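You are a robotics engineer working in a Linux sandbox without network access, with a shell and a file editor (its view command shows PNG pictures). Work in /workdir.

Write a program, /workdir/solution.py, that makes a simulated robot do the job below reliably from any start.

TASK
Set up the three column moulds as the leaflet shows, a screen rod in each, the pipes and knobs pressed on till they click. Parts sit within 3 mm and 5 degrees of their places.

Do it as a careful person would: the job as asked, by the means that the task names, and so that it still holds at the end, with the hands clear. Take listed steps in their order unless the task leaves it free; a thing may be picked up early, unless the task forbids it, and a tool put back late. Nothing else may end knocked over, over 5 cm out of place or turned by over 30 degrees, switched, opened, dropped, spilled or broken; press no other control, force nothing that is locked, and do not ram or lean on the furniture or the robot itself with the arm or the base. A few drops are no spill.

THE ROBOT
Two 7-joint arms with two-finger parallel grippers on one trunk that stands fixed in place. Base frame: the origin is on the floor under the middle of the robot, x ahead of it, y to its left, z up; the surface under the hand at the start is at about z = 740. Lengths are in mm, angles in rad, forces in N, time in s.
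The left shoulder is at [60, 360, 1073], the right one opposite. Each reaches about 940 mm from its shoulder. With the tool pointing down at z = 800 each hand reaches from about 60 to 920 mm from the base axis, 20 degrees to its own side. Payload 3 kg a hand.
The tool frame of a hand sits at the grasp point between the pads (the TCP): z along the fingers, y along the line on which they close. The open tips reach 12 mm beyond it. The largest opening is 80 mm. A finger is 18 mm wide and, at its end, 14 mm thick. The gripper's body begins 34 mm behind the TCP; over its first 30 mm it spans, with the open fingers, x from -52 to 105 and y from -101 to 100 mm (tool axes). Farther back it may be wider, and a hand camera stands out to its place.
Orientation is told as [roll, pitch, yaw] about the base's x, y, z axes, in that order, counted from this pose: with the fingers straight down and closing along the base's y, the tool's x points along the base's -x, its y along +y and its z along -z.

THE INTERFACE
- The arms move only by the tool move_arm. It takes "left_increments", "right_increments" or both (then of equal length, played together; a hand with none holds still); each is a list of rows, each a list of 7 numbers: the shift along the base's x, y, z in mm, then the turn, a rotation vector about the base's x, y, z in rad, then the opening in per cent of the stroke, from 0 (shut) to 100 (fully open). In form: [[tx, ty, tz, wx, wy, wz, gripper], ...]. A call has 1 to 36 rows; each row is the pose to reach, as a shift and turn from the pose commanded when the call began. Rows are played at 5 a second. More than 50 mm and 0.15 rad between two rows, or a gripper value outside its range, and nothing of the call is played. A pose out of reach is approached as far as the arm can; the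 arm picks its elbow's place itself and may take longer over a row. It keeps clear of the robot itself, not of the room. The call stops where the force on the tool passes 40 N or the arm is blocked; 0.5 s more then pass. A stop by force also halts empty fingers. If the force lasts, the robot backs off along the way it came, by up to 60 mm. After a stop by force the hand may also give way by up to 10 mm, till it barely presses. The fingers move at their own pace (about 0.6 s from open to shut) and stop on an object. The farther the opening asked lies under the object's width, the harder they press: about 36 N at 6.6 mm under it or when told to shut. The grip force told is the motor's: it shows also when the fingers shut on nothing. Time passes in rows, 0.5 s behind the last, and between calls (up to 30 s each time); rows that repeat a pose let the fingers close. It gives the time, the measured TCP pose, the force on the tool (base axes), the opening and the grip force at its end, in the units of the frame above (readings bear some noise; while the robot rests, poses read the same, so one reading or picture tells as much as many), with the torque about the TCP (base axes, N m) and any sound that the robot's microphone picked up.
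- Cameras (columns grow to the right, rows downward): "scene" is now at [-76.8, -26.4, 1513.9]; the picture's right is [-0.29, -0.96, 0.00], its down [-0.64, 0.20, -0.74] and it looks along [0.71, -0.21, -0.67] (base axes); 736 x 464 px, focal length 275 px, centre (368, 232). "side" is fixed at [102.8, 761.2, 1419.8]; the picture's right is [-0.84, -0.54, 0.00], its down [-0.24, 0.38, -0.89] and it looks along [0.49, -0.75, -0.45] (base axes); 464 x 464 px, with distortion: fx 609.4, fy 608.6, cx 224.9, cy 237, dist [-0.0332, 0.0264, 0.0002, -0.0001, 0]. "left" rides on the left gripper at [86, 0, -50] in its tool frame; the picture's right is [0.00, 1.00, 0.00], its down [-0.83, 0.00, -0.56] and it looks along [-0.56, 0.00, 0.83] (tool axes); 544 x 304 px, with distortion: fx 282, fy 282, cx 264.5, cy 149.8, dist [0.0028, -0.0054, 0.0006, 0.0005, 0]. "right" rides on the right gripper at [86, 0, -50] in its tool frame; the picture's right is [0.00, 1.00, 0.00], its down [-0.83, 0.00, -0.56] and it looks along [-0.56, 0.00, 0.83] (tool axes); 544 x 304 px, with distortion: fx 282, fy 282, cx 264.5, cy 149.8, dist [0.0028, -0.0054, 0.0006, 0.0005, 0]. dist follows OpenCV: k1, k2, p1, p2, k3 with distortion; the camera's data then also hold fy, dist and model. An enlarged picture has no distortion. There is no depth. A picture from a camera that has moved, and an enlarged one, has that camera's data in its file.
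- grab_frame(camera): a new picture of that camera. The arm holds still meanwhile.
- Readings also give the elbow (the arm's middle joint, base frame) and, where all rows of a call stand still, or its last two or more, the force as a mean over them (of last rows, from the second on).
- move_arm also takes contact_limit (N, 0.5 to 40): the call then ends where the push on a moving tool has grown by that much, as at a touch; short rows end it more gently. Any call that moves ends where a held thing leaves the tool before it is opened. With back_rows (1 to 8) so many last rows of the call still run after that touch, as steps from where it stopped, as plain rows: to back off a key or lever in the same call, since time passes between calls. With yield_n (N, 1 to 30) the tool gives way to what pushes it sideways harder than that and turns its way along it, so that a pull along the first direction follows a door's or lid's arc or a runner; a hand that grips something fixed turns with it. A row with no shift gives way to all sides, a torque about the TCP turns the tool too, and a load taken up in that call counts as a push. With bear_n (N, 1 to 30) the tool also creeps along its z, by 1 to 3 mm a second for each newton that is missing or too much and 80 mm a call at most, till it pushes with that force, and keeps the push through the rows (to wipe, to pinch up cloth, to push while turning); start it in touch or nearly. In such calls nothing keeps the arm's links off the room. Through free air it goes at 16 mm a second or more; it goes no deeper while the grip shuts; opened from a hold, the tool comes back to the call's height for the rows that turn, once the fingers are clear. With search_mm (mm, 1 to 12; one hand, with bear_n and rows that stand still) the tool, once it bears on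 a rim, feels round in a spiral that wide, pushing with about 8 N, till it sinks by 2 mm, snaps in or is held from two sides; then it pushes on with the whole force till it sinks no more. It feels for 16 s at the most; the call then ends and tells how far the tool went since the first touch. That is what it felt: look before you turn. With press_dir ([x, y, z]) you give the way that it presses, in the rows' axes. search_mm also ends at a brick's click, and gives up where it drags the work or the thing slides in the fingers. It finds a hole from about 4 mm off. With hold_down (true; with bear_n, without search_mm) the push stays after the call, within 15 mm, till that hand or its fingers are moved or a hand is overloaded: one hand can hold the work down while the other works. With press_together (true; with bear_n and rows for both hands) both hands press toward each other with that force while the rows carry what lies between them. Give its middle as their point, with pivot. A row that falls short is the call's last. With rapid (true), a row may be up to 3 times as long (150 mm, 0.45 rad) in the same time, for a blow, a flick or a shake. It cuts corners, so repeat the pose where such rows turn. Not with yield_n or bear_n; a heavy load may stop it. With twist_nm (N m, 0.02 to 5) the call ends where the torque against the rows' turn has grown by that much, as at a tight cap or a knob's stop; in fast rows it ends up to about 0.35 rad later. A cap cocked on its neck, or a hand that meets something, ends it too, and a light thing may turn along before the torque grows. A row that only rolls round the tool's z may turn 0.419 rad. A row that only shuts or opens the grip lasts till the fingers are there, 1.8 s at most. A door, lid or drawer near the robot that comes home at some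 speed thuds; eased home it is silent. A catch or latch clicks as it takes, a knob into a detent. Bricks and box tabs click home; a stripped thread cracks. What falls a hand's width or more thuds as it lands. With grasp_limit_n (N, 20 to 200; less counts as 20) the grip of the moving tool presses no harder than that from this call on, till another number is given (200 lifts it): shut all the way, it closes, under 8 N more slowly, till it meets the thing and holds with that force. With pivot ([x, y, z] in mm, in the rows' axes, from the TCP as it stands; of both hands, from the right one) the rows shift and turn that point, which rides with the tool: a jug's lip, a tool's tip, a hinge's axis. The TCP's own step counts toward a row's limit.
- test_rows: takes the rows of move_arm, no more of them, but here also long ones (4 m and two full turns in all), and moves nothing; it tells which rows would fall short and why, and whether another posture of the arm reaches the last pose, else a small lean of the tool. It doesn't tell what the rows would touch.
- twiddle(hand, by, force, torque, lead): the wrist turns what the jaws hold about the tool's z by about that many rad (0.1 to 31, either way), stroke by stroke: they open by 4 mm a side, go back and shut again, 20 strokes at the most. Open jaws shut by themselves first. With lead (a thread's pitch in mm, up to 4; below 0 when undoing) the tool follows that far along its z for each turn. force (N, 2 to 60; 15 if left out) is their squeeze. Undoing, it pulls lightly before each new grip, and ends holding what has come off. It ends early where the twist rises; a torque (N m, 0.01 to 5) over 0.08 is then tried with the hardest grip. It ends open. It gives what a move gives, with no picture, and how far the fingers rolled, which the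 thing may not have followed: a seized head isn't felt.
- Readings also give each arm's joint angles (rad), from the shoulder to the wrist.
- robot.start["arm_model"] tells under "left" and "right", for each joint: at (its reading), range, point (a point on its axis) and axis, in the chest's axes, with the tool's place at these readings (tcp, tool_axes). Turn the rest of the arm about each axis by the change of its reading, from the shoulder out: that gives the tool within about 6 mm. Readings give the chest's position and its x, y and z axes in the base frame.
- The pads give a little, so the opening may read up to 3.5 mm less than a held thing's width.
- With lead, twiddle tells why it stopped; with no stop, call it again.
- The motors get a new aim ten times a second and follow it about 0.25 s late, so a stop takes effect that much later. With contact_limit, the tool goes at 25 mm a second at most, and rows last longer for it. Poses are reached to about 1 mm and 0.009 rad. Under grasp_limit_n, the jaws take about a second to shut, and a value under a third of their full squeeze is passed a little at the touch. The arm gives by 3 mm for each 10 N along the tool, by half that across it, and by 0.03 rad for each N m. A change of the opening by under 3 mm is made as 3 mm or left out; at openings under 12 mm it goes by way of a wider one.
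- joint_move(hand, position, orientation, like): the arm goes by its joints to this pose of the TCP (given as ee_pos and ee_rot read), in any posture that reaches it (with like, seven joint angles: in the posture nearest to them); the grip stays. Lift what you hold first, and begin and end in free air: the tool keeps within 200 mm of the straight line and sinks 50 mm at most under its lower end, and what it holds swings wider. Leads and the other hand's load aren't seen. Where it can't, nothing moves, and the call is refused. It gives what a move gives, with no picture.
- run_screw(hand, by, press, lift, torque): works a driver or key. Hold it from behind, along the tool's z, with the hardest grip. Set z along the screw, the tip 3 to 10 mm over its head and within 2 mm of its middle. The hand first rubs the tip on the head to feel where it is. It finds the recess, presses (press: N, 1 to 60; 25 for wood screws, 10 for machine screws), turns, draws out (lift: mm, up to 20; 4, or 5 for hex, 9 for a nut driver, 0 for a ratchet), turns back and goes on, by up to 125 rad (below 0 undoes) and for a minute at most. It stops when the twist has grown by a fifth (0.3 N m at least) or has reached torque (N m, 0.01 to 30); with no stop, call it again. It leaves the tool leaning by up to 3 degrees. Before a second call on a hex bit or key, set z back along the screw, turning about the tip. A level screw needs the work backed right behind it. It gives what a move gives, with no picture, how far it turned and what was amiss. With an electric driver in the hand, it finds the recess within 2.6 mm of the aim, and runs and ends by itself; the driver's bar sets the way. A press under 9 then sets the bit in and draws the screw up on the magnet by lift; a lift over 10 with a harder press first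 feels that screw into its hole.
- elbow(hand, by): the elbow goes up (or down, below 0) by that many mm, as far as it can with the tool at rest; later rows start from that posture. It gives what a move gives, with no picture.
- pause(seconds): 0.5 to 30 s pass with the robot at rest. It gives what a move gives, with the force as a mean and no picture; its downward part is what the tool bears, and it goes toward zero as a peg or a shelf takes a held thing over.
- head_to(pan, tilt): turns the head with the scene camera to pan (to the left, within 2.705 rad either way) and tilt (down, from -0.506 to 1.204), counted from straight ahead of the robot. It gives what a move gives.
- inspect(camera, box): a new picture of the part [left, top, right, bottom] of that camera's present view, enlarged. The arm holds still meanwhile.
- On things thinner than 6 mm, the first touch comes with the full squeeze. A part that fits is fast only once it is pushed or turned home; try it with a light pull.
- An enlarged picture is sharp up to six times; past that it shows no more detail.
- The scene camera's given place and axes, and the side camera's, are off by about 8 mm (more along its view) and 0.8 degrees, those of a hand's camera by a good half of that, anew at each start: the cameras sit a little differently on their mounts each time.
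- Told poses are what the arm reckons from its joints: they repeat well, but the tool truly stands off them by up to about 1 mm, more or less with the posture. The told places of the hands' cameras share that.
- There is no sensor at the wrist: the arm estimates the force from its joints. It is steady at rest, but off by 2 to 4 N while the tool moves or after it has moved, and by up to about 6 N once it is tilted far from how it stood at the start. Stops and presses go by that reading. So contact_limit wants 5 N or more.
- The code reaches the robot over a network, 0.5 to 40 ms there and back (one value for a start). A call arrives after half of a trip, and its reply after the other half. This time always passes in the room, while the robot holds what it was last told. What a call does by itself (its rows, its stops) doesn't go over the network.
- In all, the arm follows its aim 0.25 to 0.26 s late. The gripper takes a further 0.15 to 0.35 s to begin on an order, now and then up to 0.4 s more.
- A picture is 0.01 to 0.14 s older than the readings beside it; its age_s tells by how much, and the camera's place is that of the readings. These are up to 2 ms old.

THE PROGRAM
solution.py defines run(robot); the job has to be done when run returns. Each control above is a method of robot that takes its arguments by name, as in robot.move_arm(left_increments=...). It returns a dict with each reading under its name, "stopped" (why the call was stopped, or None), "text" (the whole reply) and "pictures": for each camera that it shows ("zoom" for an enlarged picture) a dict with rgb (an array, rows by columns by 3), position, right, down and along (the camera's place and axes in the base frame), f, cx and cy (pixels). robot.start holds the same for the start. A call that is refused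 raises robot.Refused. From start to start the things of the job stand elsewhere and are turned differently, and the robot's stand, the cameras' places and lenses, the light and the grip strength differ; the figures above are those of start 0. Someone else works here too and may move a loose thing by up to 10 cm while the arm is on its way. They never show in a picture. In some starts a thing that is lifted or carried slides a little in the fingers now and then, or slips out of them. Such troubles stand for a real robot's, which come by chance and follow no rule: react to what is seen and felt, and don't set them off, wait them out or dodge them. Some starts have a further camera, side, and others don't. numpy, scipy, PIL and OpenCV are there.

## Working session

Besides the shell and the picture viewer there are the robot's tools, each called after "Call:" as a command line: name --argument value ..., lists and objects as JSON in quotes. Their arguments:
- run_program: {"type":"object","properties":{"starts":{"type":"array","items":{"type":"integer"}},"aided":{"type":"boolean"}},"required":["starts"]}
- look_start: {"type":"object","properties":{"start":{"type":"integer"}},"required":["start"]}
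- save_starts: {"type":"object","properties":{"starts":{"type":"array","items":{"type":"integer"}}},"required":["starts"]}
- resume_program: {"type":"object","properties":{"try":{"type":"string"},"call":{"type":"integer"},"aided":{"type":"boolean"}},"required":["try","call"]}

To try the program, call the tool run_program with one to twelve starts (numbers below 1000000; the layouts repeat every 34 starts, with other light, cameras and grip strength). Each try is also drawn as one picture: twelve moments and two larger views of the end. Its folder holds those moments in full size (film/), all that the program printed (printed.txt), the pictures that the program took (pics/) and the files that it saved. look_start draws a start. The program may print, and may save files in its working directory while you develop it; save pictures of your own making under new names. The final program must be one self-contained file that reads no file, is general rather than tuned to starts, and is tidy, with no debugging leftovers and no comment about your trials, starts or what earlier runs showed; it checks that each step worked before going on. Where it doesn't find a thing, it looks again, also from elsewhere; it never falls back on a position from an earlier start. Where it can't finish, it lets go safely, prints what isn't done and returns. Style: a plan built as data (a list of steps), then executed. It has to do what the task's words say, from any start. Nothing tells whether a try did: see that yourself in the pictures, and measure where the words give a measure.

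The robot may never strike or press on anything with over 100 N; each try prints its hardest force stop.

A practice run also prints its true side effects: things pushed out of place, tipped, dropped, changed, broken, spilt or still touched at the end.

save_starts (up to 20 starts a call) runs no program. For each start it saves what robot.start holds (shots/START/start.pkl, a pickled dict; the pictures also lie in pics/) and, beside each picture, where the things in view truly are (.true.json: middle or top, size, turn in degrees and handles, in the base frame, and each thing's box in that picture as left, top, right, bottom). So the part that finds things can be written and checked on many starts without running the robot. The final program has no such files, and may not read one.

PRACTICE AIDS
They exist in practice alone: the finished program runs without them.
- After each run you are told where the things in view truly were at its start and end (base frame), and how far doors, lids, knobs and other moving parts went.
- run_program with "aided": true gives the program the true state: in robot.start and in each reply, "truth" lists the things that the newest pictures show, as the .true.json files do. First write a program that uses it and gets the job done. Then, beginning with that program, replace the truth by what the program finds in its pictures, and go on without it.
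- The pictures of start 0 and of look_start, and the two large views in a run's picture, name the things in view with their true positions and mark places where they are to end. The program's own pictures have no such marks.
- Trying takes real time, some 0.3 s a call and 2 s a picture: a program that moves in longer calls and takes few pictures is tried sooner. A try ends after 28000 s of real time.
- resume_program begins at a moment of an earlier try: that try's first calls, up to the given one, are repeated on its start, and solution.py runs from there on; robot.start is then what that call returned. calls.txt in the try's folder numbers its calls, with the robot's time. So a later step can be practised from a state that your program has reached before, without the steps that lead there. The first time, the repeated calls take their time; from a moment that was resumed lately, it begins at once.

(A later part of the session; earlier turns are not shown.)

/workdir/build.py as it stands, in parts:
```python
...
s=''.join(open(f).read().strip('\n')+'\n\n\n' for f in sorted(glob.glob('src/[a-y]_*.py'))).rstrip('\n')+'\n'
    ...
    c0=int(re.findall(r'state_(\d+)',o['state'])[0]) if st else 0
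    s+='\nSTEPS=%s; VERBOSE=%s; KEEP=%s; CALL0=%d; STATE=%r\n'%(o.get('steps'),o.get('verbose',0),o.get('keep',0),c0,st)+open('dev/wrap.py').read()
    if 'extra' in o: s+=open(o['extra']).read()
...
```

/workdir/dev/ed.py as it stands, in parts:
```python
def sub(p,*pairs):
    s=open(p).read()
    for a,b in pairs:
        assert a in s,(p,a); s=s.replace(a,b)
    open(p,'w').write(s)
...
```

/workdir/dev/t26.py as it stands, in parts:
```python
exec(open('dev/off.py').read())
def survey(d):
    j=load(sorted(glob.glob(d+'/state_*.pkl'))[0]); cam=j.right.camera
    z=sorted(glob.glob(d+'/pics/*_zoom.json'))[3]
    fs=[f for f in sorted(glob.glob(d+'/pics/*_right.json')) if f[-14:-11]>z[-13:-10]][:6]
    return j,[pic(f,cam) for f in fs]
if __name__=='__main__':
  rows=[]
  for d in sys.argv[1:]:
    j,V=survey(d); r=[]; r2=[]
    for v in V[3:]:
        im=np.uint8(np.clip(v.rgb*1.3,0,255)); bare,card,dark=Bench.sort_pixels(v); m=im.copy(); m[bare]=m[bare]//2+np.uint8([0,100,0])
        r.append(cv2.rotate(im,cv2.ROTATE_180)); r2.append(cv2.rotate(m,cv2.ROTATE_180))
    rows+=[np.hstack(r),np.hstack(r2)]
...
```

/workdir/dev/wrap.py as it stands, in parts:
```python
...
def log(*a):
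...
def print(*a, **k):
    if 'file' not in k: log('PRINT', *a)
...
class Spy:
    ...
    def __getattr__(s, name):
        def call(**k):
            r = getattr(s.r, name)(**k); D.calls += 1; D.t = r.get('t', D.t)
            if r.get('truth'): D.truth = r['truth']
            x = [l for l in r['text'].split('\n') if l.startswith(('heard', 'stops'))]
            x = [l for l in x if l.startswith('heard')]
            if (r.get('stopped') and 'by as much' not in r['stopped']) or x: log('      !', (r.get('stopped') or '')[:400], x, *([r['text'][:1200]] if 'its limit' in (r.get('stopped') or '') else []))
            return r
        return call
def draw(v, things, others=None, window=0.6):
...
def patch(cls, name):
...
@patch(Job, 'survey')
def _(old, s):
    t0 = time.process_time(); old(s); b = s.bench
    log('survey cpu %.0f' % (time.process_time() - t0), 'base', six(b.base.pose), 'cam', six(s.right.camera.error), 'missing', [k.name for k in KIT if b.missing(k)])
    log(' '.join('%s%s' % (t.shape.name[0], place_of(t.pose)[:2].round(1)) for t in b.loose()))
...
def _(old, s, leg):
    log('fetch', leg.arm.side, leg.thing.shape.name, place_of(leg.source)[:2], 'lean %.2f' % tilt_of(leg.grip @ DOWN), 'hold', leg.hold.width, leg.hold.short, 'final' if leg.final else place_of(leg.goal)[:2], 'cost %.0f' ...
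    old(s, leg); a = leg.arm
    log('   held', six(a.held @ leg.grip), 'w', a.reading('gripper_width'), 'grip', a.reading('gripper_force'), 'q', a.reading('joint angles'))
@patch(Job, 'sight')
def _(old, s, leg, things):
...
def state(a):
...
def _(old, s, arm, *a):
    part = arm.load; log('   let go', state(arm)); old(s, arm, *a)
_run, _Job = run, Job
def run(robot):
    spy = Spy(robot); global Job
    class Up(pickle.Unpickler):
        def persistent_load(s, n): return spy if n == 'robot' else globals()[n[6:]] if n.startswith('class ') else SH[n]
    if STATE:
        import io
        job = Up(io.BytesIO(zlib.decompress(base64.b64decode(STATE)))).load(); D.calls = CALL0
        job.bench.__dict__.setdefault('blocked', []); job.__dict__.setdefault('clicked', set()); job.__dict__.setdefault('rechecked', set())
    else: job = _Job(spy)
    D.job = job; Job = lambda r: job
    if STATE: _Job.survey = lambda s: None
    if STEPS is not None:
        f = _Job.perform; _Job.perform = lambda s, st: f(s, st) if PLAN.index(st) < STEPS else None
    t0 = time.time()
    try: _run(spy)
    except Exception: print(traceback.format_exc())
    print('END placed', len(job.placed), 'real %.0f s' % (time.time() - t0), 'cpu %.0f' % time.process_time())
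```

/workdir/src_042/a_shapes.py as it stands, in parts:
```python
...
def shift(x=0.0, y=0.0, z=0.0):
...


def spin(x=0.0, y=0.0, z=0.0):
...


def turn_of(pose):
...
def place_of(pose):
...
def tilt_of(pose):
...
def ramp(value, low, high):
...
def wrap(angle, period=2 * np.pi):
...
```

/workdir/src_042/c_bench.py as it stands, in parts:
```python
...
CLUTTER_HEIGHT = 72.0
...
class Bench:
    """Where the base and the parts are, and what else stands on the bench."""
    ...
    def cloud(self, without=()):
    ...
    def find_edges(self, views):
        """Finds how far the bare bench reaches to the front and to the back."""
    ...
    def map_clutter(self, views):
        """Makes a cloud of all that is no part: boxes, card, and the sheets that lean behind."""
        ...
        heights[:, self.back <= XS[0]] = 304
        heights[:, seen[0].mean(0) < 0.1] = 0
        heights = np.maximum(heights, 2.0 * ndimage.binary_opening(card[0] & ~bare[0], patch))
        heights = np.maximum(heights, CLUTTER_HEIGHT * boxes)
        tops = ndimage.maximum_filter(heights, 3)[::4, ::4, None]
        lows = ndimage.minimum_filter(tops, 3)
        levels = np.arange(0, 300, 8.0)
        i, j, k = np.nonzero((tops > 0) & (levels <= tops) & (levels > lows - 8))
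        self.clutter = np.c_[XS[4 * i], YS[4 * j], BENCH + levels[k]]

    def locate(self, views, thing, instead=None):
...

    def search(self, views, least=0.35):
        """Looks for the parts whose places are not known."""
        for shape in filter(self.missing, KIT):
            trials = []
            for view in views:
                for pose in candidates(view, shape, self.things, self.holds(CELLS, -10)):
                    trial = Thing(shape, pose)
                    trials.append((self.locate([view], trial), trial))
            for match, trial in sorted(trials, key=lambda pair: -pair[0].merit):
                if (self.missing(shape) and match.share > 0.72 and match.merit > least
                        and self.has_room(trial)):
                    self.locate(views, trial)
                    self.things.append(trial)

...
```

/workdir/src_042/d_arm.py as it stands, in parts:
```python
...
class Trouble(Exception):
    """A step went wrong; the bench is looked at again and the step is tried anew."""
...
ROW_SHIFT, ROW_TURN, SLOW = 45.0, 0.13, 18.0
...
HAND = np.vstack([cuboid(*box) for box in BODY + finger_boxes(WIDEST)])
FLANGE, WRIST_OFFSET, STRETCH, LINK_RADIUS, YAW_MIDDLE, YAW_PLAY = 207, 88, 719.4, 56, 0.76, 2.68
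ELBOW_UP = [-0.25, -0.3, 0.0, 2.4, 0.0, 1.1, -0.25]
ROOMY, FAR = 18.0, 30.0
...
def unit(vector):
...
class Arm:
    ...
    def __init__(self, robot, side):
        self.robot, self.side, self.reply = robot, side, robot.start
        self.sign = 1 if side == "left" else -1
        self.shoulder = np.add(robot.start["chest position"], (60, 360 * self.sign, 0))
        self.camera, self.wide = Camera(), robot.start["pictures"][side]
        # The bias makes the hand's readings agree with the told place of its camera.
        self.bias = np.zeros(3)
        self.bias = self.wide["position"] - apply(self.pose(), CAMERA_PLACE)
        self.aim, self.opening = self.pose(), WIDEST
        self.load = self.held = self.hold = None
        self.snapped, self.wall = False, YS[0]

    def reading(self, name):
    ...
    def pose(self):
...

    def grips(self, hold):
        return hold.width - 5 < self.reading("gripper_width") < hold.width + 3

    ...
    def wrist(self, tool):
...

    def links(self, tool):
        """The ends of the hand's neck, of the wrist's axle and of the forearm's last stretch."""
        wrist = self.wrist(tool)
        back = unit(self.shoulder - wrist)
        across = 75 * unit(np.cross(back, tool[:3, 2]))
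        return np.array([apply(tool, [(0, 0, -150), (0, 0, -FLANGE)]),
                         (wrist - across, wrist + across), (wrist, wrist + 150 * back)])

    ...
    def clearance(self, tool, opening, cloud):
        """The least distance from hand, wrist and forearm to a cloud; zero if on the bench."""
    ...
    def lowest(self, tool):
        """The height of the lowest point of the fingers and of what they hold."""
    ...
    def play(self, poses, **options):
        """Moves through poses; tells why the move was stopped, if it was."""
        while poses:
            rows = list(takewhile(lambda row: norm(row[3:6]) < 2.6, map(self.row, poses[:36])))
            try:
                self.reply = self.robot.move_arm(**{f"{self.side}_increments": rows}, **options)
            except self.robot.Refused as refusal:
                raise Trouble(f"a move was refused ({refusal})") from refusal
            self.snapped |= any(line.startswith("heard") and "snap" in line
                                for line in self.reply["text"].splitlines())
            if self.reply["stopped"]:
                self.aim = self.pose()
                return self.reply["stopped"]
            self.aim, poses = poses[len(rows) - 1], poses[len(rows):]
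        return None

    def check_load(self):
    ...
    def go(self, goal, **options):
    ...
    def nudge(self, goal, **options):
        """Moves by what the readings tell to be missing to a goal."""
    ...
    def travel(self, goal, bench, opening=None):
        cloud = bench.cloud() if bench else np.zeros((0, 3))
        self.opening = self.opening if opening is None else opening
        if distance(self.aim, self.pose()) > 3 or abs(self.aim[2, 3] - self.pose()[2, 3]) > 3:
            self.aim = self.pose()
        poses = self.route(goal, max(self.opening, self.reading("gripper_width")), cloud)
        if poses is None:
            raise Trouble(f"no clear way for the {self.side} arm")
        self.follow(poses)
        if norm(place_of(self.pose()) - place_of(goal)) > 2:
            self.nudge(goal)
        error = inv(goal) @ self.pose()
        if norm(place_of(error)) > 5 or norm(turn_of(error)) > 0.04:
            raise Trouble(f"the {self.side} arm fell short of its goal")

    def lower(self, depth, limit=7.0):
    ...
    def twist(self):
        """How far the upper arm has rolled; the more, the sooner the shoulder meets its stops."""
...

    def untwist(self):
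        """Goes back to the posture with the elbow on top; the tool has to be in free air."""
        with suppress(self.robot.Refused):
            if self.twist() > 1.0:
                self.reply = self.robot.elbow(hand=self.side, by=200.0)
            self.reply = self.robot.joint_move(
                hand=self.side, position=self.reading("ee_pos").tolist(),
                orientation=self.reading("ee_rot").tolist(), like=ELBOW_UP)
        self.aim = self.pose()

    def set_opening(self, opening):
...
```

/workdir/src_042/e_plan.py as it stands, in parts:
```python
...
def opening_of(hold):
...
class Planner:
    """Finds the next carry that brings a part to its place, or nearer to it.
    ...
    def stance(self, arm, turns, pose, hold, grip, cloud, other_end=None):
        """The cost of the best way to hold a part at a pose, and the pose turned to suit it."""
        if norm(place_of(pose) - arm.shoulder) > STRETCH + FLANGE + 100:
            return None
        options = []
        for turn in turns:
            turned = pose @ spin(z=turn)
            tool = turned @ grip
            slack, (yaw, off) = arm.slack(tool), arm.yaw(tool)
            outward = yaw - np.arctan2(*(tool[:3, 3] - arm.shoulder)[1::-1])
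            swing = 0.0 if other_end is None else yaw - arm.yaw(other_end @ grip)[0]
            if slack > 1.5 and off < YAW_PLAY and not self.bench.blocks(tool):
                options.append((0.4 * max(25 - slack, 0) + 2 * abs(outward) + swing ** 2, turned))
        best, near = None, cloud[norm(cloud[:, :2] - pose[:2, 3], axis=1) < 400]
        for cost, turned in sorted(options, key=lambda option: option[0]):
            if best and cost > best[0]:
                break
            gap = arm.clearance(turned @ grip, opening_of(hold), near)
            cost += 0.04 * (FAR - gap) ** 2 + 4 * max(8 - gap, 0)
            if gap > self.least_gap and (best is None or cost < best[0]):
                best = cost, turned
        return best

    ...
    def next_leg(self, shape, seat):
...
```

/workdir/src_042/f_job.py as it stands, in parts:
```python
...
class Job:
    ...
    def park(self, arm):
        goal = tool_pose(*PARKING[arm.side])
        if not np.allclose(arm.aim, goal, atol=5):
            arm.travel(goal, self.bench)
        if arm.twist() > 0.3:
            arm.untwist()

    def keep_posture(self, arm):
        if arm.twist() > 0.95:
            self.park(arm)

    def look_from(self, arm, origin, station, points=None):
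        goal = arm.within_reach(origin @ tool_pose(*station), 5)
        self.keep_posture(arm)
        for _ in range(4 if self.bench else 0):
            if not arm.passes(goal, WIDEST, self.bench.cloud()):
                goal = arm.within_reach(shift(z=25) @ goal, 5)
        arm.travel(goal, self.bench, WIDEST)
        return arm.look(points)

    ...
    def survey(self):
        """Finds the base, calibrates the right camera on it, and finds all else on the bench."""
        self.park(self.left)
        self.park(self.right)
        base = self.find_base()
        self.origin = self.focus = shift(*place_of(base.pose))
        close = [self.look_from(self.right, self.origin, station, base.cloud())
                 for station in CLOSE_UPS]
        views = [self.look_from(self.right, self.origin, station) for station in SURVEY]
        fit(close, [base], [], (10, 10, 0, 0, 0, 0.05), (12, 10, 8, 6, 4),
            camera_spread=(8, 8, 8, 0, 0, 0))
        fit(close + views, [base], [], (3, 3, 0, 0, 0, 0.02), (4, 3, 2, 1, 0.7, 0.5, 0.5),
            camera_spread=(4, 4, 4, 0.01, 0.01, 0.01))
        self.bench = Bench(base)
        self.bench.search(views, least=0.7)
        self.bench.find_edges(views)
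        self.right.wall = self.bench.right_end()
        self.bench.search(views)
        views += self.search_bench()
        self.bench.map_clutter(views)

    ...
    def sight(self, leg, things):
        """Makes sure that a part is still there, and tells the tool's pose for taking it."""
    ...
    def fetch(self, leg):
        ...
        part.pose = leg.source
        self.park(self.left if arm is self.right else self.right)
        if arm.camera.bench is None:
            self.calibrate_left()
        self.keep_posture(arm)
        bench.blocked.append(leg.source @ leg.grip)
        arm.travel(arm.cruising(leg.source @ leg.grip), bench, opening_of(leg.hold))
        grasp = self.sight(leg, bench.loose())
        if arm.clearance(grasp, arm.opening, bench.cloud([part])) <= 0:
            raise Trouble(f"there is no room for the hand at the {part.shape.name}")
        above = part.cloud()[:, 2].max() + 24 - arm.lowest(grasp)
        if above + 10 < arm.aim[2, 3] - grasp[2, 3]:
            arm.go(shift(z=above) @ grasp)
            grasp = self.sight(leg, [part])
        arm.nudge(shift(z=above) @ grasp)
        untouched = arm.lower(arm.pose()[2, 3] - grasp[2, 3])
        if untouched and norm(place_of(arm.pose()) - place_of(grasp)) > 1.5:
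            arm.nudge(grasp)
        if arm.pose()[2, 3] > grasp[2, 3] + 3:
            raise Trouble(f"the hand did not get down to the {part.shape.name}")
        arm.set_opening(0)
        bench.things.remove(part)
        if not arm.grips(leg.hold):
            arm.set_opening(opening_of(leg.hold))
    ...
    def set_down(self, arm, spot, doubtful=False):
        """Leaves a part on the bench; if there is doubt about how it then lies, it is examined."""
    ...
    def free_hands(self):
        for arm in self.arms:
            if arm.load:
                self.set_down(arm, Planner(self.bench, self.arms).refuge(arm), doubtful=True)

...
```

```bash
cd /workdir && cat dev/t33.py && python - <<'EOF'
import sys; sys.path.insert(0,'dev')
from ed import sub
sub('src/c_bench.py',
("""        self.clutter = np.c_[XS[4 * i], YS[4 * j], BENCH + levels[k]]
""",
"""        outline = np.argwhere(boxes > ndimage.binary_erosion(boxes))[::2]
        sides = [(XS[row], YS[column], BENCH + level) for row, column in outline
                 for level in levels[levels <= CLUTTER_HEIGHT]]
        self.clutter = np.vstack([np.c_[XS[4 * i], YS[4 * j], BENCH + levels[k]], *sides])
"""),
("""    def search(self, views, least=0.35):
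        \"\"\"Looks for the parts whose places are not known.\"\"\"
        for shape in filter(self.missing, KIT):
            trials = []
""",
"""    def search(self, views, least):
        \"\"\"Looks for the parts whose places are not known; shadows pass most easily for knobs.\"\"\"
        for shape in filter(self.missing, KIT):
            trials, enough = [], 0.8 if shape is KNOB else least
"""),
("match.merit > least\n","match.merit > enough\n"))
sub('src/d_arm.py',
("""FLANGE, WRIST_OFFSET, STRETCH, LINK_RADIUS, YAW_MIDDLE, YAW_PLAY = 207, 88, 719.4, 56, 0.76, 2.68
""",
"""UPPER_ARM, FOREARM, FOREARM_KINK = 326.6, 392.8, 0.21
STRETCH = UPPER_ARM + FOREARM
FLANGE, WRIST_OFFSET, LINK_RADIUS, YAW_MIDDLE, YAW_PLAY = 207, 88, 56, 0.76, 2.68
"""),
("""        self.snapped, self.wall = False, YS[0]
""","""        self.snapped, self.cramped, self.wall = False, False, YS[0]
"""),
("""    def grips(self, hold):
""","""    def is_at(self, goal):
        error = inv(goal) @ self.pose()
        return norm(place_of(error)) < 5 and norm(turn_of(error)) < 0.04

    def grips(self, hold):
"""),
("""    def links(self, tool):
""","""    def bend(self, tool):
        \"\"\"How far the hand is bent down from the forearm's line; at zero the wrist may flip.\"\"\"
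        way = self.wrist(tool) - self.shoulder
        span = min(norm(way), STRETCH - 1)
        corner = np.arccos((span ** 2 + FOREARM ** 2 - UPPER_ARM ** 2) / (2 * span * FOREARM))
        slope = np.arcsin(unit(way)[2]) - corner - FOREARM_KINK
        return slope - np.arctan2(tool[2, 2], tool[:2, 2] @ unit(way[:2]))

    def links(self, tool):
"""),
("""        \"\"\"Moves through poses; tells why the move was stopped, if it was.\"\"\"
""","""        \"\"\"Moves through poses; tells whether a touch or the end of a joint cut the move short.\"\"\"
"""),
("""            if self.reply["stopped"]:
                self.aim = self.pose()
                return self.reply["stopped"]
            self.aim, poses = poses[len(rows) - 1], poses[len(rows):]
        return None
""",
"""            goal, poses = poses[len(rows) - 1], poses[len(rows):]
            stopped, short = self.reply["stopped"], "out of reach" in self.reply["text"]
            self.aim = self.pose() if stopped or short else goal
            if stopped or short and not self.is_at(goal):
                self.cramped |= short
                return True
        return False
"""),
("""        error = inv(goal) @ self.pose()
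        if norm(place_of(error)) > 5 or norm(turn_of(error)) > 0.04:
            raise Trouble(f"the {self.side} arm fell short of its goal")
""",
"""        if not self.is_at(goal):
            raise Trouble(f"the {self.side} arm fell short of its goal")
"""),
("""    def untwist(self):
        \"\"\"Goes back to the posture with the elbow on top; the tool has to be in free air.\"\"\"
        with suppress(self.robot.Refused):
            if self.twist() > 1.0:
                self.reply = self.robot.elbow(hand=self.side, by=200.0)
            self.reply = self.robot.joint_move(
                hand=self.side, position=self.reading("ee_pos").tolist(),
                orientation=self.reading("ee_rot").tolist(), like=ELBOW_UP)
        self.aim = self.pose()
""",
"""    def untwist(self, place):
        \"\"\"Rises into free air and goes to a place by its joints, elbow on top and hand down.\"\"\"
        for _ in range(16):
            if self.pose()[2, 3] > place[2] - ROW_SHIFT:
                break
            self.play([shift(z=ROW_SHIFT) @ self.aim])
        else:
            raise Trouble(f"the {self.side} arm could not be raised")
        with suppress(self.robot.Refused):
            if self.twist() > 1.0:
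                self.reply = self.robot.elbow(hand=self.side, by=200.0)
            self.reply = self.robot.joint_move(
                hand=self.side, position=(place - self.bias).tolist(), orientation=[0.0, 0.0, 0.0],
                like=ELBOW_UP)
        self.aim, self.cramped = self.pose(), False
        self.check_load()
"""))
sub('src/e_plan.py',
("""                options.append((0.4 * max(25 - slack, 0) + 2 * abs(outward) + swing ** 2, turned))
""",
"""                strain = 0.4 * max(25 - slack, 0) + 15 * ramp(arm.bend(tool), 0.35, 0.1)
                options.append((strain + 2 * abs(outward) + swing ** 2, turned))
"""))
sub('src/f_job.py',
("""        if not np.allclose(arm.aim, goal, atol=5):
            arm.travel(goal, self.bench)
        if arm.twist() > 0.3:
            arm.untwist()

    def keep_posture(self, arm):
        if arm.twist() > 0.95:
""",
"""        try:
            if not arm.is_at(goal):
                arm.travel(goal, self.bench)
        except Trouble:
            if not arm.cramped:
                raise
        if arm.cramped or arm.twist() > 0.3:
            arm.untwist(place_of(goal))

    def keep_posture(self, arm):
        if arm.cramped or arm.twist() > 0.95:
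"""),
("""        self.bench.search(views)
""","""        self.bench.search(views, least=0.5)
"""),
("""        if arm.clearance(grasp, arm.opening, bench.cloud([part])) <= 0:
            raise Trouble(f"there is no room for the hand at the {part.shape.name}")
        above = part.cloud()[:, 2].max() + 24 - arm.lowest(grasp)
        if above + 10 < arm.aim[2, 3] - grasp[2, 3]:
            arm.go(shift(z=above) @ grasp)
            grasp = self.sight(leg, [part])
        arm.nudge(shift(z=above) @ grasp)
""",
"""        room = arm.clearance(grasp, arm.opening, bench.cloud([part]))
        if room <= 0:
            raise Trouble(f"there is no room for the hand at the {part.shape.name}")
        gently = {"contact_limit": 15} if room < 10 else {}
        above = part.cloud()[:, 2].max() + 24 - arm.lowest(grasp)
        if above + 10 < arm.aim[2, 3] - grasp[2, 3]:
            arm.go(shift(z=above) @ grasp, **gently)
            grasp = self.sight(leg, [part])
        arm.nudge(shift(z=above) @ grasp, **gently)
"""),
("""            if arm.load:
                self.set_down(arm, Planner""",
"""            self.keep_posture(arm)
            if arm.load:
                self.set_down(arm, Planner"""))
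sub('dev/wrap.py',
("""            x = [l for l in x if l.startswith('heard')]
""","""            x = [l for l in x if l.startswith('heard')]
            if name == 'move_arm': x += ['SHORT ' + l for l in r['text'].split('\\n') if 'out of reach' in l]
"""),
("""def _(old, s):
    q, p = s.reading('joint angles'), s.pose(); old(s)""","""def _(old, s, place):
    q, p = s.reading('joint angles'), s.pose(); old(s, place)"""),
("""    part = arm.load; log('   let go', state(arm))""","""    part = arm.load; log('   let go', state(arm), 'bend %.2f' % arm.bend(arm.pose()), 'q', arm.reading('joint angles'))"""),
("""'q', a.reading('joint angles'))
@patch(Job, 'sight')""","""'q', a.reading('joint angles'), 'bend %.2f' % a.bend(a.pose()))
@patch(Job, 'sight')"""),
("job.__dict__.setdefault('rechecked', set())","job.__dict__.setdefault('rechecked', set()); [a.__dict__.setdefault('cramped', False) for a in job.arms]"))
EOF
python build.py final; awk 'length>100' solution.py
```

```text
exec(open('dev/off.py').read())
# offline plan of the whole job from the first state of runs
from multiprocessing import Pool
def one(d):
    j=load(sorted(glob.glob(d+'/state_*.pkl'))[0]); b=j.bench; out=''; t0=time.time(); n=0
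    for step in PLAN:
        seat=shift(z=step.drop)@j.seat(step)
        for _ in range(6):
            P=Planner(b,j.arms); si=P.shut_in(step.shape,seat)
            if si: out+=' SHUT(%s:%s)'%(step.shape.name,[(t.shape.name,*place_of(t.pose)[:2].astype(int).tolist()) for t in si])
            leg=P.next_leg(step.shape,seat)
            if leg is None: out+=' tight'; leg=Planner(b,j.arms,True).next_leg(step.shape,seat)
            if leg is None: return d+out+' NONE '+step.shape.name
            leg.thing.pose=leg.goal
            if leg.final: leg.thing.seated=True; break
            out+=' '+leg.arm.side[0]+':'+leg.thing.shape.name
        else: return d+out+' LOOP'
    return '%s %.0fs %s'%(d,time.time()-t0,out)
with Pool(2) as p: print('\n'.join(p.map(one,sys.argv[1:])))
1813 lines
```

```bash
cd /workdir && cat > dev/t42.py <<'EOF'
exec(open('dev/t26.py').read().split("if __name__")[0])
from multiprocessing import Pool
def one(d):
    j,V=survey(d); old=j.bench; b=j.bench=Bench(old.base); b.things=old.things; b.find_edges(V); b.map_clutter(V)
    out=''; t0=time.time(); bends=[]
    for step in PLAN:
        seat=shift(z=step.drop)@j.seat(step)
        for _ in range(6):
            leg=Planner(b,j.arms).next_leg(step.shape,seat)
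            if leg is None: out+=' tight'; leg=Planner(b,j.arms,True).next_leg(step.shape,seat)
            if leg is None: return d+out+' NONE '+step.shape.name
            bends+=[leg.arm.bend(p@leg.grip) for p in (leg.source,leg.goal)]
            gap=leg.arm.clearance(leg.source@leg.grip,opening_of(leg.hold),b.cloud([leg.thing]))
            if gap<6: out+=' (gap %.1f %s)'%(gap,leg.thing.shape.name)
            leg.thing.pose=leg.goal
            if leg.final: leg.thing.seated=True; break
            out+=' '+leg.arm.side[0]+':'+leg.thing.shape.name
        else: return d+out+' LOOP'
    return '%s L%d %.0fs minbend %.2f %s'%(d[5:],int(d.split('start')[1])%34,time.time()-t0,min(bends),out)
if __name__=='__main__':
  with Pool(2) as p: print('\n'.join(p.map(one,sys.argv[1:])))
EOF
python - <<'EOF' > /tmp/list
import glob
seen={}
for d in sorted(glob.glob('runs/0*_start*'),reverse=True):
    n=int(d[5:8]); 
    if n in (44,42,41,33,31,27,22) and glob.glob(d+'/state_*.pkl') and glob.glob(d+'/pics/00[1-9]_right.json'): seen.setdefault(int(d.split('start')[1])%34,d)
print(' '.join(seen[k] for k in sorted(seen)))
EOF
time python dev/t42.py $(cat /tmp/list)
```

```text
041_start136 L0 30s minbend -0.33  l:bung (gap 4.8 yoke)
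042_start103 L1 22s minbend 0.35  r:pipe l:bung r:yoke
027_start70 L2 16s minbend 0.31  (gap 4.1 bung) r:yoke
042_start173 L3 20s minbend 0.35  (gap 5.3 bung) l:bung r:yoke
031_start72 L4 19s minbend 0.35  l:bung r:yoke
027_start73 L5 17s minbend 0.35  r:pipe r:yoke
042_start176 L6 36s minbend 0.29  (gap 3.5 bung) l:bung r:yoke
031_start75 L7 29s minbend 0.36  r:pipe r:yoke
041_start110 L8 18s minbend 0.37  (gap 3.6 bung) r:yoke
031_start77 L9 40s minbend 0.33  l:bung l:bung r:yoke
031_start78 L10 18s minbend 0.23  l:bung r:yoke
044_start249 L11 17s minbend 0.35  l:bung r:yoke
027_start46 L12 20s minbend 0.31  (gap 5.8 bung) r:pipe (gap 5.2 bung) r:yoke
042_start149 L13 17s minbend 0.35  (gap 3.9 bung) r:yoke
027_start82 L14 16s minbend -0.27  l:bung r:yoke
runs/031_start83 l:bung r:yoke tight NONE knob
031_start84 L16 22s minbend -0.45  r:pipe l:bung r:yoke
031_start85 L17 18s minbend 0.36  l:bung r:yoke
042_start222 L18 11s minbend 0.35  r:yoke
031_start87 L19 19s minbend 0.37  r:pipe l:bung r:yoke
041_start227 L23 35s minbend 0.31  r:pipe l:bung r:yoke
042_start194 L24 17s minbend 0.34  l:bung r:yoke
041_start229 L25 22s minbend 0.34  r:yoke tight (gap 3.1 lid) r:lid
041_start26 L26 32s minbend 0.32  (gap 3.9 bung) r:pipe r:pipe r:yoke
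041_start27 L27 13s minbend 0.34  r:yoke
042_start198 L28 15s minbend 0.34  (gap 5.7 bung) l:bung r:yoke
042_start165 L29 17s minbend 0.32  (gap 5.1 bung) l:bung r:yoke
044_start32 L32 16s minbend 0.37  r:pipe r:yoke
044_start33 L33 16s minbend 0.34  r:pipe r:yoke
real	5m15.014s
user	10m8.749s
sys	0m1.089s
```

```bash
cd /workdir && cat > /tmp/t43.py <<'EOF'
exec(open('dev/t26.py').read().split("if __name__")[0])
for d in sys.argv[1:]:
    j,V=survey(d); old=j.bench; b=j.bench=Bench(old.base); b.things=old.things; b.find_edges(V); b.map_clutter(V)
    for step in PLAN[:3]:
        seat=shift(z=step.drop)@j.seat(step)
        for _ in range(6):
            leg=Planner(b,j.arms).next_leg(step.shape,seat)
            if not leg.final:
                a=leg.arm; print(d,a.side,leg.thing.shape.name,'lean %.2f'%tilt_of(leg.grip@DOWN),place_of(leg.source),place_of(leg.goal),'cost %.0f'%leg.cost,['%.2f'%a.bend(p@leg.grip) for p in (leg.source,leg.goal)],(leg.goal@leg.grip)[:3,2])
                cl=b.cloud([leg.thing])
                for t in ROUND[::3]:
                    tool=leg.goal@spin(z=t)@leg.grip; print('    %.1f bend %.2f off %.2f gap %.1f wz %.0f'%(t,a.bend(tool),a.yaw(tool)[1],a.clearance(tool,opening_of(leg.hold),cl),a.wrist(tool)[2]))
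            leg.thing.pose=leg.goal
            if leg.final: leg.thing.seated=True; break
EOF
python /tmp/t43.py runs/041_start136 runs/027_start82; grep -h -A12 "fetch left" runs/041_start136/log.txt runs/044_start249/log.txt runs/042_start181/log.txt | grep "fetch left\|look q\|held" | cut -c1-170
```

```text
runs/041_start136 left bung lean 0.67 [885.17  37.26 740.  ] [600.   8. 740.] cost 175 ['0.40', '-0.33'] [ 0.62 -0.08 -0.78]
    0.0 bend -0.33 off 1.93 gap 29.6 wz 903
    0.4 bend -0.06 off 1.54 gap 0.0 wz 924
    0.8 bend 0.35 off 1.15 gap 0.0 wz 943
    1.2 bend 0.81 off 0.76 gap 0.0 wz 958
    1.6 bend 1.20 off 0.36 gap -1.2 wz 972
    2.0 bend 1.49 off 0.03 gap -9.4 wz 985
    2.4 bend 1.69 off 0.42 gap -9.4 wz 993
    2.7 bend 1.76 off 0.81 gap 0.0 wz 996
    3.1 bend 1.65 off 1.21 gap 0.0 wz 991
    3.5 bend 1.42 off 1.60 gap 0.0 wz 981
    3.9 bend 1.10 off 1.99 gap 1.9 wz 969
    4.3 bend 0.68 off 2.39 gap 1.3 wz 954
    4.7 bend 0.23 off 2.78 gap 3.2 wz 938
    5.1 bend -0.15 off 3.11 gap 0.0 wz 919
    5.5 bend -0.38 off 2.72 gap 0.0 wz 897
    5.9 bend -0.44 off 2.33 gap 10.9 wz 887
runs/027_start82 left bung lean 0.60 [869.55  22.71 740.  ] [600. -40. 740.] cost 158 ['0.40', '-0.27'] [ 0.45 -0.34 -0.83]
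    0.0 bend -0.27 off 0.74 gap 30.0 wz 900
    0.4 bend -0.21 off 1.14 gap 3.2 wz 909
    0.8 bend 0.01 off 1.53 gap 0.0 wz 928
    1.2 bend 0.35 off 1.92 gap 0.0 wz 945
    1.6 bend 0.76 off 2.31 gap 0.0 wz 961
    2.0 bend 1.13 off 2.71 gap -1.9 wz 975
    2.4 bend 1.44 off 3.10 gap -2.9 wz 987
    2.7 bend 1.68 off 2.79 gap 0.0 wz 996
    3.1 bend 1.81 off 2.40 gap -0.5 wz 1000
    3.5 bend 1.70 off 2.01 gap 0.0 wz 997
    3.9 bend 1.46 off 1.61 gap 0.0 wz 988
    4.3 bend 1.16 off 1.22 gap 0.0 wz 976
    4.7 bend 0.79 off 0.83 gap 0.0 wz 962
    5.1 bend 0.39 off 0.44 gap 1.0 wz 947
    5.5 bend 0.03 off 0.04 gap 30.0 wz 929
    5.9 bend -0.19 off 0.35 gap 17.0 wz 911
  61   113 fetch left bung [885.5   36.92] lean 0.67 hold 44 0.0 [600.  32.] cost 156
  73   140    held [ 0.66 -0.28  0.14] [-6. -0. -4.] w 42.6 grip 28.8 q [ 0.3   1.49  0.19  0.61 -0.75  0.48 -2.37]
  71   119 fetch left bung [870.49  -4.33] lean 0.67 hold 44 0.0 [816. -40.] cost 154
  74   129       look q [ 0.39  0.22  0.13  1.84 -0.03  1.08 -0.07]
  76   130       look q [ 0.33  0.52  0.18  1.53 -0.1   1.1  -0.67]
  78   135       look q [ 0.15  1.16  0.47  0.97 -0.7   0.45 -2.82]
  80   138       look q [ 0.2   1.39  0.43  0.8  -0.71  0.38 -2.84]
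  83   142    held [ 0.28 -0.15  0.48] [-2.  3. -3.] w 42.3 grip 43.0 q [ 0.24  1.51  0.43  0.66 -0.69  0.39 -2.89]
  85   147       look q [ 0.45  1.17  0.08  1.04 -0.88  0.46 -1.98]
  57    94 fetch left bung [869.06  -6.87] lean 0.60 hold 44 2 [600. -16.] cost 128
  69   118    held [-0.32 -0.06  0.72] [-0. -1.  3.] w 42.4 grip 37.1 q [ 0.46  1.51 -0.09  0.55  0.06  0.48  0.08]
```

```bash
cd /workdir; ls; wc -l src/*; cat src/d_arm.py
```

```text
build.py
dev
final_032.py
final_043.py
lay.py
pics
runs
shots
solution.py
src
src_012
src_019
src_022
src_029
src_031
src_035
src_042
start0
  223 src/a_shapes.py
  335 src/b_vision.py
  183 src/c_bench.py
  348 src/d_arm.py
  280 src/e_plan.py
  439 src/f_job.py
 1808 total

# ---------------------------------------------------------------- the arms

class Trouble(Exception):
    """A step went wrong; the bench is looked at again and the step is tried anew."""


class Stuck(Exception):
    """The job cannot go on."""


CAMERA_PLACE = (86.1, 0.0, -50.3)
WIDEST, HARDEST_PRESS = 80.0, 33.0
ROW_SHIFT, ROW_TURN, SLOW = 45.0, 0.13, 18.0
# The hand's body, a block on its side and its camera, as boxes in the tool frame.
BODY = [((-25, 25), (-104, 104), (-64, -34)), ((-35, 35), (-104, 104), (-100, -64)),
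        ((-56, -25), (-20, 20), (-85, -47)), ((25, 113), (-20, 20), (-88, -46))]
HAND = np.vstack([cuboid(*box) for box in BODY + finger_boxes(WIDEST)])
UPPER_ARM, FOREARM, FOREARM_KINK = 326.6, 392.8, 0.21
STRETCH = UPPER_ARM + FOREARM
FLANGE, WRIST_OFFSET, LINK_RADIUS, YAW_MIDDLE, YAW_PLAY = 207, 88, 56, 0.76, 2.68
ELBOW_UP = [-0.25, -0.3, 0.0, 2.4, 0.0, 1.1, -0.25]
ROOMY, FAR = 18.0, 30.0
# Hands and loads cross the bench this high above it, over the tallest loose part.
CRUISE = 158.0


def box_gap(points, boxes):
    """The least distance from points to boxes, told up to FAR."""
    low, high = np.moveaxis(np.array(boxes, float), -1, 0)
    points = points[((points > low.min(0) - FAR) & (points < high.max(0) + FAR)).all(1)][:, None]
    outside = np.maximum(np.maximum(low - points, points - high), 0)
    return np.sqrt((outside ** 2).sum(-1).min(initial=FAR ** 2))


def line_gap(points, start, end):
    way, points = end - start, points - start
    along = np.clip(points @ way / (way @ way), 0, 1)
    return np.sqrt(((points - along[:, None] * way) ** 2).sum(1).min(initial=1e6))


def lift_off_bench(tool, opening):
    """How far a tool has to be raised for the fingers and the hand to stay off the bench."""
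    lifts = [0.0]
    for boxes, margin in ((finger_boxes(opening), 2.5), (BODY, 5.5)):
        lowest = (np.array(boxes) * tool[2, :3, None]).min(2).sum(1).min()
        lifts.append(BENCH + margin - tool[2, 3] - lowest)
    return max(lifts)


def unit(vector):
    return vector / norm(vector)


class Arm:
    """One arm with its hand and camera, and the part that it holds."""

    def __init__(self, robot, side):
        self.robot, self.side, self.reply = robot, side, robot.start
        self.sign = 1 if side == "left" else -1
        self.shoulder = np.add(robot.start["chest position"], (60, 360 * self.sign, 0))
        self.camera, self.wide = Camera(), robot.start["pictures"][side]
        # The bias makes the hand's readings agree with the told place of its camera.
        self.bias = np.zeros(3)
        self.bias = self.wide["position"] - apply(self.pose(), CAMERA_PLACE)
        self.aim, self.opening = self.pose(), WIDEST
        self.load = self.held = self.hold = None
        self.snapped, self.cramped, self.wall = False, False, YS[0]

    def reading(self, name):
        return np.array(self.reply[f"{self.side}_{name}"], float)

    def pose(self):
        roll, pitch, yaw = self.reading("ee_rot")
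        place = shift(*self.reading("ee_pos") + self.bias)
        return place @ spin(z=yaw) @ spin(y=pitch) @ spin(x=roll) @ DOWN

    def is_at(self, goal):
        error = inv(goal) @ self.pose()
        return norm(place_of(error)) < 5 and norm(turn_of(error)) < 0.04

    def grips(self, hold):
        return hold.width - 5 < self.reading("gripper_width") < hold.width + 3

    def load_above(self, pose):
        return (self.pose() @ self.held)[2, 3] - pose[2, 3]

    # -- where the arm can be

    def wrist(self, tool):
        along = tool[:3, 2]
        flange = tool[:3, 3] - FLANGE * along
        out = flange - self.shoulder
        return flange - WRIST_OFFSET * unit(out - along * (out @ along))

    def yaw(self, tool):
        """The hand's heading, and how far that is from the middle of the last joint's range."""
        x, y, _ = tool[:3, 3] - self.shoulder
        middle = np.arctan2(y, x) - self.sign * YAW_MIDDLE
        off = wrap(heading_of(tool) - middle)
        return middle + off, abs(off)

    def slack(self, tool):
        """How much farther than this pose the arm could stretch; below zero if out of reach."""
        return STRETCH - norm(self.wrist(tool) - self.shoulder)

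    def bend(self, tool):
        """How far the hand is bent down from the forearm's line; at zero the wrist may flip."""
        way = self.wrist(tool) - self.shoulder
        span = min(norm(way), STRETCH - 1)
        corner = np.arccos((span ** 2 + FOREARM ** 2 - UPPER_ARM ** 2) / (2 * span * FOREARM))
        slope = np.arcsin(unit(way)[2]) - corner - FOREARM_KINK
        return slope - np.arctan2(tool[2, 2], tool[:2, 2] @ unit(way[:2]))

    def links(self, tool):
        """The ends of the hand's neck, of the wrist's axle and of the forearm's last stretch."""
        wrist = self.wrist(tool)
        back = unit(self.shoulder - wrist)
        across = 75 * unit(np.cross(back, tool[:3, 2]))
        return np.array([apply(tool, [(0, 0, -150), (0, 0, -FLANGE)]),
                         (wrist - across, wrist + across), (wrist, wrist + 150 * back)])

    def wall_gap(self, tool):
        """How far the hand, its load and the wrist are from the wall at the bench's right end."""
        points = np.vstack([HAND, apply(self.held, self.load.shape.corners)]) if self.load else HAND
        return min(apply(tool, points)[:, 1].min(),
                   self.links(tool)[..., 1].min() - LINK_RADIUS) - self.wall

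    def clearance(self, tool, opening, cloud):
        """The least distance from hand, wrist and forearm to a cloud; zero if on the bench."""
        links = self.links(tool)
        if lift_off_bench(tool, opening) > 0.5 or self.wrist(tool)[2] < BENCH + 65:
            return 0.0
        high_up = cloud[cloud[:, 2] > links[..., 2].min() - LINK_RADIUS - FAR]
        return min(box_gap(apply(inv(tool), cloud), BODY + finger_boxes(opening)),
                   *(line_gap(high_up, *link) - LINK_RADIUS for link in links), self.wall_gap(tool))

    def sweep(self, start, end, bow=0.0, pace=ROW_SHIFT):
        """Poses from one to another, turning the way that the last joint allows."""
        ends = []
        for pose in (start, end):
            yaw = self.yaw(pose)[0]
            ends.append(np.r_[place_of(pose), yaw, turn_of(spin(z=-yaw) @ pose @ DOWN)])
        way = ends[1] - ends[0]
        rows = max((norm(way[:3]) + np.pi * bow) / pace, norm(way[3:]) / ROW_TURN)
        poses = []
        for share in np.linspace(0, 1, int(rows) + 2):
            now = ends[0] + share * way
            now[:2] += bow * np.sin(np.pi * share) * unit(self.shoulder[:2] - now[:2])
            poses.append(shift(*now[:3]) @ spin(z=now[3]) @ spin(*now[4:]) @ DOWN)
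        return poses

    def lowest(self, tool):
        """The height of the lowest point of the fingers and of what they hold."""
        points = np.vstack([cuboid(*box) for box in finger_boxes(self.opening)])
        if self.load:
            points = np.vstack([points, apply(self.held, self.load.shape.cloud)])
        return apply(tool, points)[:, 2].min()

    def cruising(self, tool):
        """A pose raised, if need be, to where the hand may cross the bench."""
        return self.within_reach(shift(z=max(BENCH + CRUISE - self.lowest(tool), 0)) @ tool)

    def leeway(self):
        """How far the load could slide down and still be held."""
        return self.load.shape.height - self.hold.low

    def passes(self, tool, opening, cloud):
        if self.slack(tool) < 0:
            return False
        if self.load:
            own = self.load.shape.cloud
            box = np.c_[own.min(0) - (0, 0, self.leeway()), own.max(0)]
            if box_gap(apply(inv(tool @ self.held), cloud), [box]) < 10:
                return False
        return self.clearance(tool, opening, cloud) > ROOMY

    def within_reach(self, tool, slack=1.5):
        """A pose drawn off the wall, and toward the shoulder till the arm has some slack."""
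        for _ in range(3):
            tool = shift(y=max(ROOMY + 2 - self.wall_gap(tool), 0)) @ tool
            inward = unit((self.shoulder - self.wrist(tool)) * (1, 1, 0))
            tool = shift(*inward * max(slack - self.slack(tool), 0)) @ tool
        return tool

    def route(self, goal, opening, cloud):
        """The lowest way up, across and down to a goal that keeps clear of a cloud."""
        ends = [self.cruising(pose) for pose in (self.aim, goal)]
        slack = min(12, *map(self.slack, ends))
        for rise, bow in sorted(product(range(0, 330, 25), (0, 80, 160)), key=sum):
            level = min(pose[2, 3] for pose in ends) + rise
            tops = [shift(z=max(level - pose[2, 3], 0)) @ pose for pose in ends]
            across = [self.within_reach(pose, slack) for pose in self.sweep(*tops, bow)]
            if all(self.passes(pose, opening, cloud) for pose in across):
                marks = [self.aim, ends[0], *across, ends[1], goal]
                paces = [SLOW] + [ROW_SHIFT + 4] * (len(marks) - 3) + [SLOW]
                return [pose for start, end, pace in zip(marks, marks[1:], paces)
                        if not np.allclose(start, end, atol=0.002)
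                        for pose in self.sweep(start, end, pace=pace)[1:]] or [goal]
        return None

    def reaches(self, stops):
        """Asks the robot whether its joints allow the way to each of some poses in turn."""
        marks = [self.aim] + [pose for stop in stops
                              for pose in (self.cruising(stop), stop, self.cruising(stop))]
        poses = [pose for start, end in zip(marks, marks[1:])
                 for pose in self.sweep(start, end, pace=100)[:0:-4][::-1]]
        rows = {f"{self.side}_increments": [self.row(pose) for pose in poses[:36]]}
        try:
            return "fall short" not in self.robot.test_rows(**rows)["text"]
        except self.robot.Refused:
            return False

    # -- moving

    def row(self, pose):
        return np.r_[place_of(pose) - place_of(self.aim), turn_of(pose @ inv(self.aim)),
                     100 * self.opening / WIDEST].tolist()

    def play(self, poses, **options):
        """Moves through poses; tells whether a touch or the end of a joint cut the move short."""
        while poses:
            rows = list(takewhile(lambda row: norm(row[3:6]) < 2.6, map(self.row, poses[:36])))
            try:
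                self.reply = self.robot.move_arm(**{f"{self.side}_increments": rows}, **options)
            except self.robot.Refused as refusal:
                raise Trouble(f"a move was refused ({refusal})") from refusal
            self.snapped |= any(line.startswith("heard") and "snap" in line
                                for line in self.reply["text"].splitlines())
            goal, poses = poses[len(rows) - 1], poses[len(rows):]
            stopped, short = self.reply["stopped"], "out of reach" in self.reply["text"]
            self.aim = self.pose() if stopped or short else goal
            if stopped or short and not self.is_at(goal):
                self.cramped |= short
                return True
        return False

    def check_load(self):
        if self.load and not self.grips(self.hold):
            name, self.load = self.load.shape.name, None
            raise Trouble(f"the {name} left the fingers")

    def follow(self, poses, **options):
        stopped = self.play(poses + poses[-1:], **options)
        self.check_load()
        if stopped:
            raise Trouble(f"the {self.side} arm was stopped on its way")

    def go(self, goal, **options):
        self.follow(self.sweep(self.aim, goal, pace=SLOW)[1:], **options)

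    def move(self, x=0.0, y=0.0, z=0.0, **options):
        self.go(shift(x, y, z) @ self.aim, **options)

    def nudge(self, goal, **options):
        """Moves by what the readings tell to be missing to a goal."""
        now = self.pose()
        turned = spin(*turn_of(goal @ inv(now))) @ shift(*-place_of(self.aim)) @ self.aim
        self.go(shift(*place_of(self.aim) + place_of(goal) - place_of(now)) @ turned, **options)

    def travel(self, goal, bench, opening=None):
        cloud = bench.cloud() if bench else np.zeros((0, 3))
        self.opening = self.opening if opening is None else opening
        if distance(self.aim, self.pose()) > 3 or abs(self.aim[2, 3] - self.pose()[2, 3]) > 3:
            self.aim = self.pose()
        poses = self.route(goal, max(self.opening, self.reading("gripper_width")), cloud)
        if poses is None:
            raise Trouble(f"no clear way for the {self.side} arm")
        self.follow(poses)
        if norm(place_of(self.pose()) - place_of(goal)) > 2:
            self.nudge(goal)
        if not self.is_at(goal):
            raise Trouble(f"the {self.side} arm fell short of its goal")

    def lower(self, depth, limit=7.0):
        """Goes straight down till it is there or touches something; tells if it got there."""
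        goal, rest, stop = shift(z=-depth) @ self.aim, self.reading("force"), np.inf
        for _ in range(5):
            count = int(abs(self.aim[2, 3] - goal[2, 3]) / 5) + 1
            steps = np.linspace(self.aim[2, 3] - goal[2, 3], 0, count + 1)[1:]
            stopped = self.play([shift(z=step) @ goal for step in steps], contact_limit=limit)
            self.check_load()
            if not stopped:
                return True
            height = self.aim[2, 3]
            self.aim = shift(z=height - goal[2, 3]) @ goal
            if norm(self.reading("force") - rest) > 4 or height > stop - 1.5:
                break
            stop = height
        return False

    def press(self):
        """Pushes straight down, a little harder each time, till something snaps; then eases off."""
        rest = self.aim
        for depth in np.arange(4, 45, 4):
            if self.snapped or self.reading("force")[2] > HARDEST_PRESS:
                break
            if self.play([shift(z=-depth + 2) @ rest, shift(z=-depth) @ rest]):
                break
        self.go(shift(z=self.pose()[2, 3] - self.aim[2, 3] - 1) @ self.aim)

    def twist(self):
        """How far the upper arm has rolled; the more, the sooner the shoulder meets its stops."""
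        return abs(self.reading("joint angles")[2])

    def untwist(self, place):
        """Rises into free air and goes to a place by its joints, elbow on top and hand down."""
        for _ in range(16):
            if self.pose()[2, 3] > place[2] - ROW_SHIFT:
                break
            self.play([shift(z=ROW_SHIFT) @ self.aim])
        else:
            raise Trouble(f"the {self.side} arm could not be raised")
        with suppress(self.robot.Refused):
            if self.twist() > 1.0:
                self.reply = self.robot.elbow(hand=self.side, by=200.0)
            self.reply = self.robot.joint_move(
                hand=self.side, position=(place - self.bias).tolist(), orientation=[0.0, 0.0, 0.0],
                like=ELBOW_UP)
        self.aim, self.cramped = self.pose(), False
        self.check_load()

    def set_opening(self, opening):
        self.opening = min(opening, WIDEST)
        if self.play([self.aim] * 3):
            self.play([self.aim] * 3)

    # -- looking

    def look(self, points=None):
        """Takes a picture, enlarged round some points if they are given."""
        tool, width = self.pose(), self.reading("gripper_width")
        if points is None:
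            picture = self.robot.grab_frame(camera=self.side)["pictures"][self.side]
            return View(self.camera, picture, tool, width)
        mount = shift(*CAMERA_PLACE) @ spin(y=-0.596) @ spin(z=np.pi / 2) @ self.camera.error
        local = apply(inv(tool @ mount), points)
        pixels = self.wide["f"] * local[:, :2] / np.maximum(local[:, 2:], 2.0)
        pixels += self.wide["cx"], self.wide["cy"]
        size = np.array(self.wide["rgb"].shape[1::-1])
        half = size / 2 * np.clip((np.ptp(np.clip(pixels, 0, size), axis=0) + 24) / size,
                                  1 / 6, 1).max()
        middle = (np.clip(pixels.min(0), 0, size) + np.clip(pixels.max(0), 0, size)) / 2
        middle = np.clip(middle, half, size - half)
        box = [int(round(edge)) for edge in (*middle - half, *middle + half)]
        picture = self.robot.inspect(camera=self.side, box=box)["pictures"]["zoom"]
        return View(self.camera, picture, tool, width)
```

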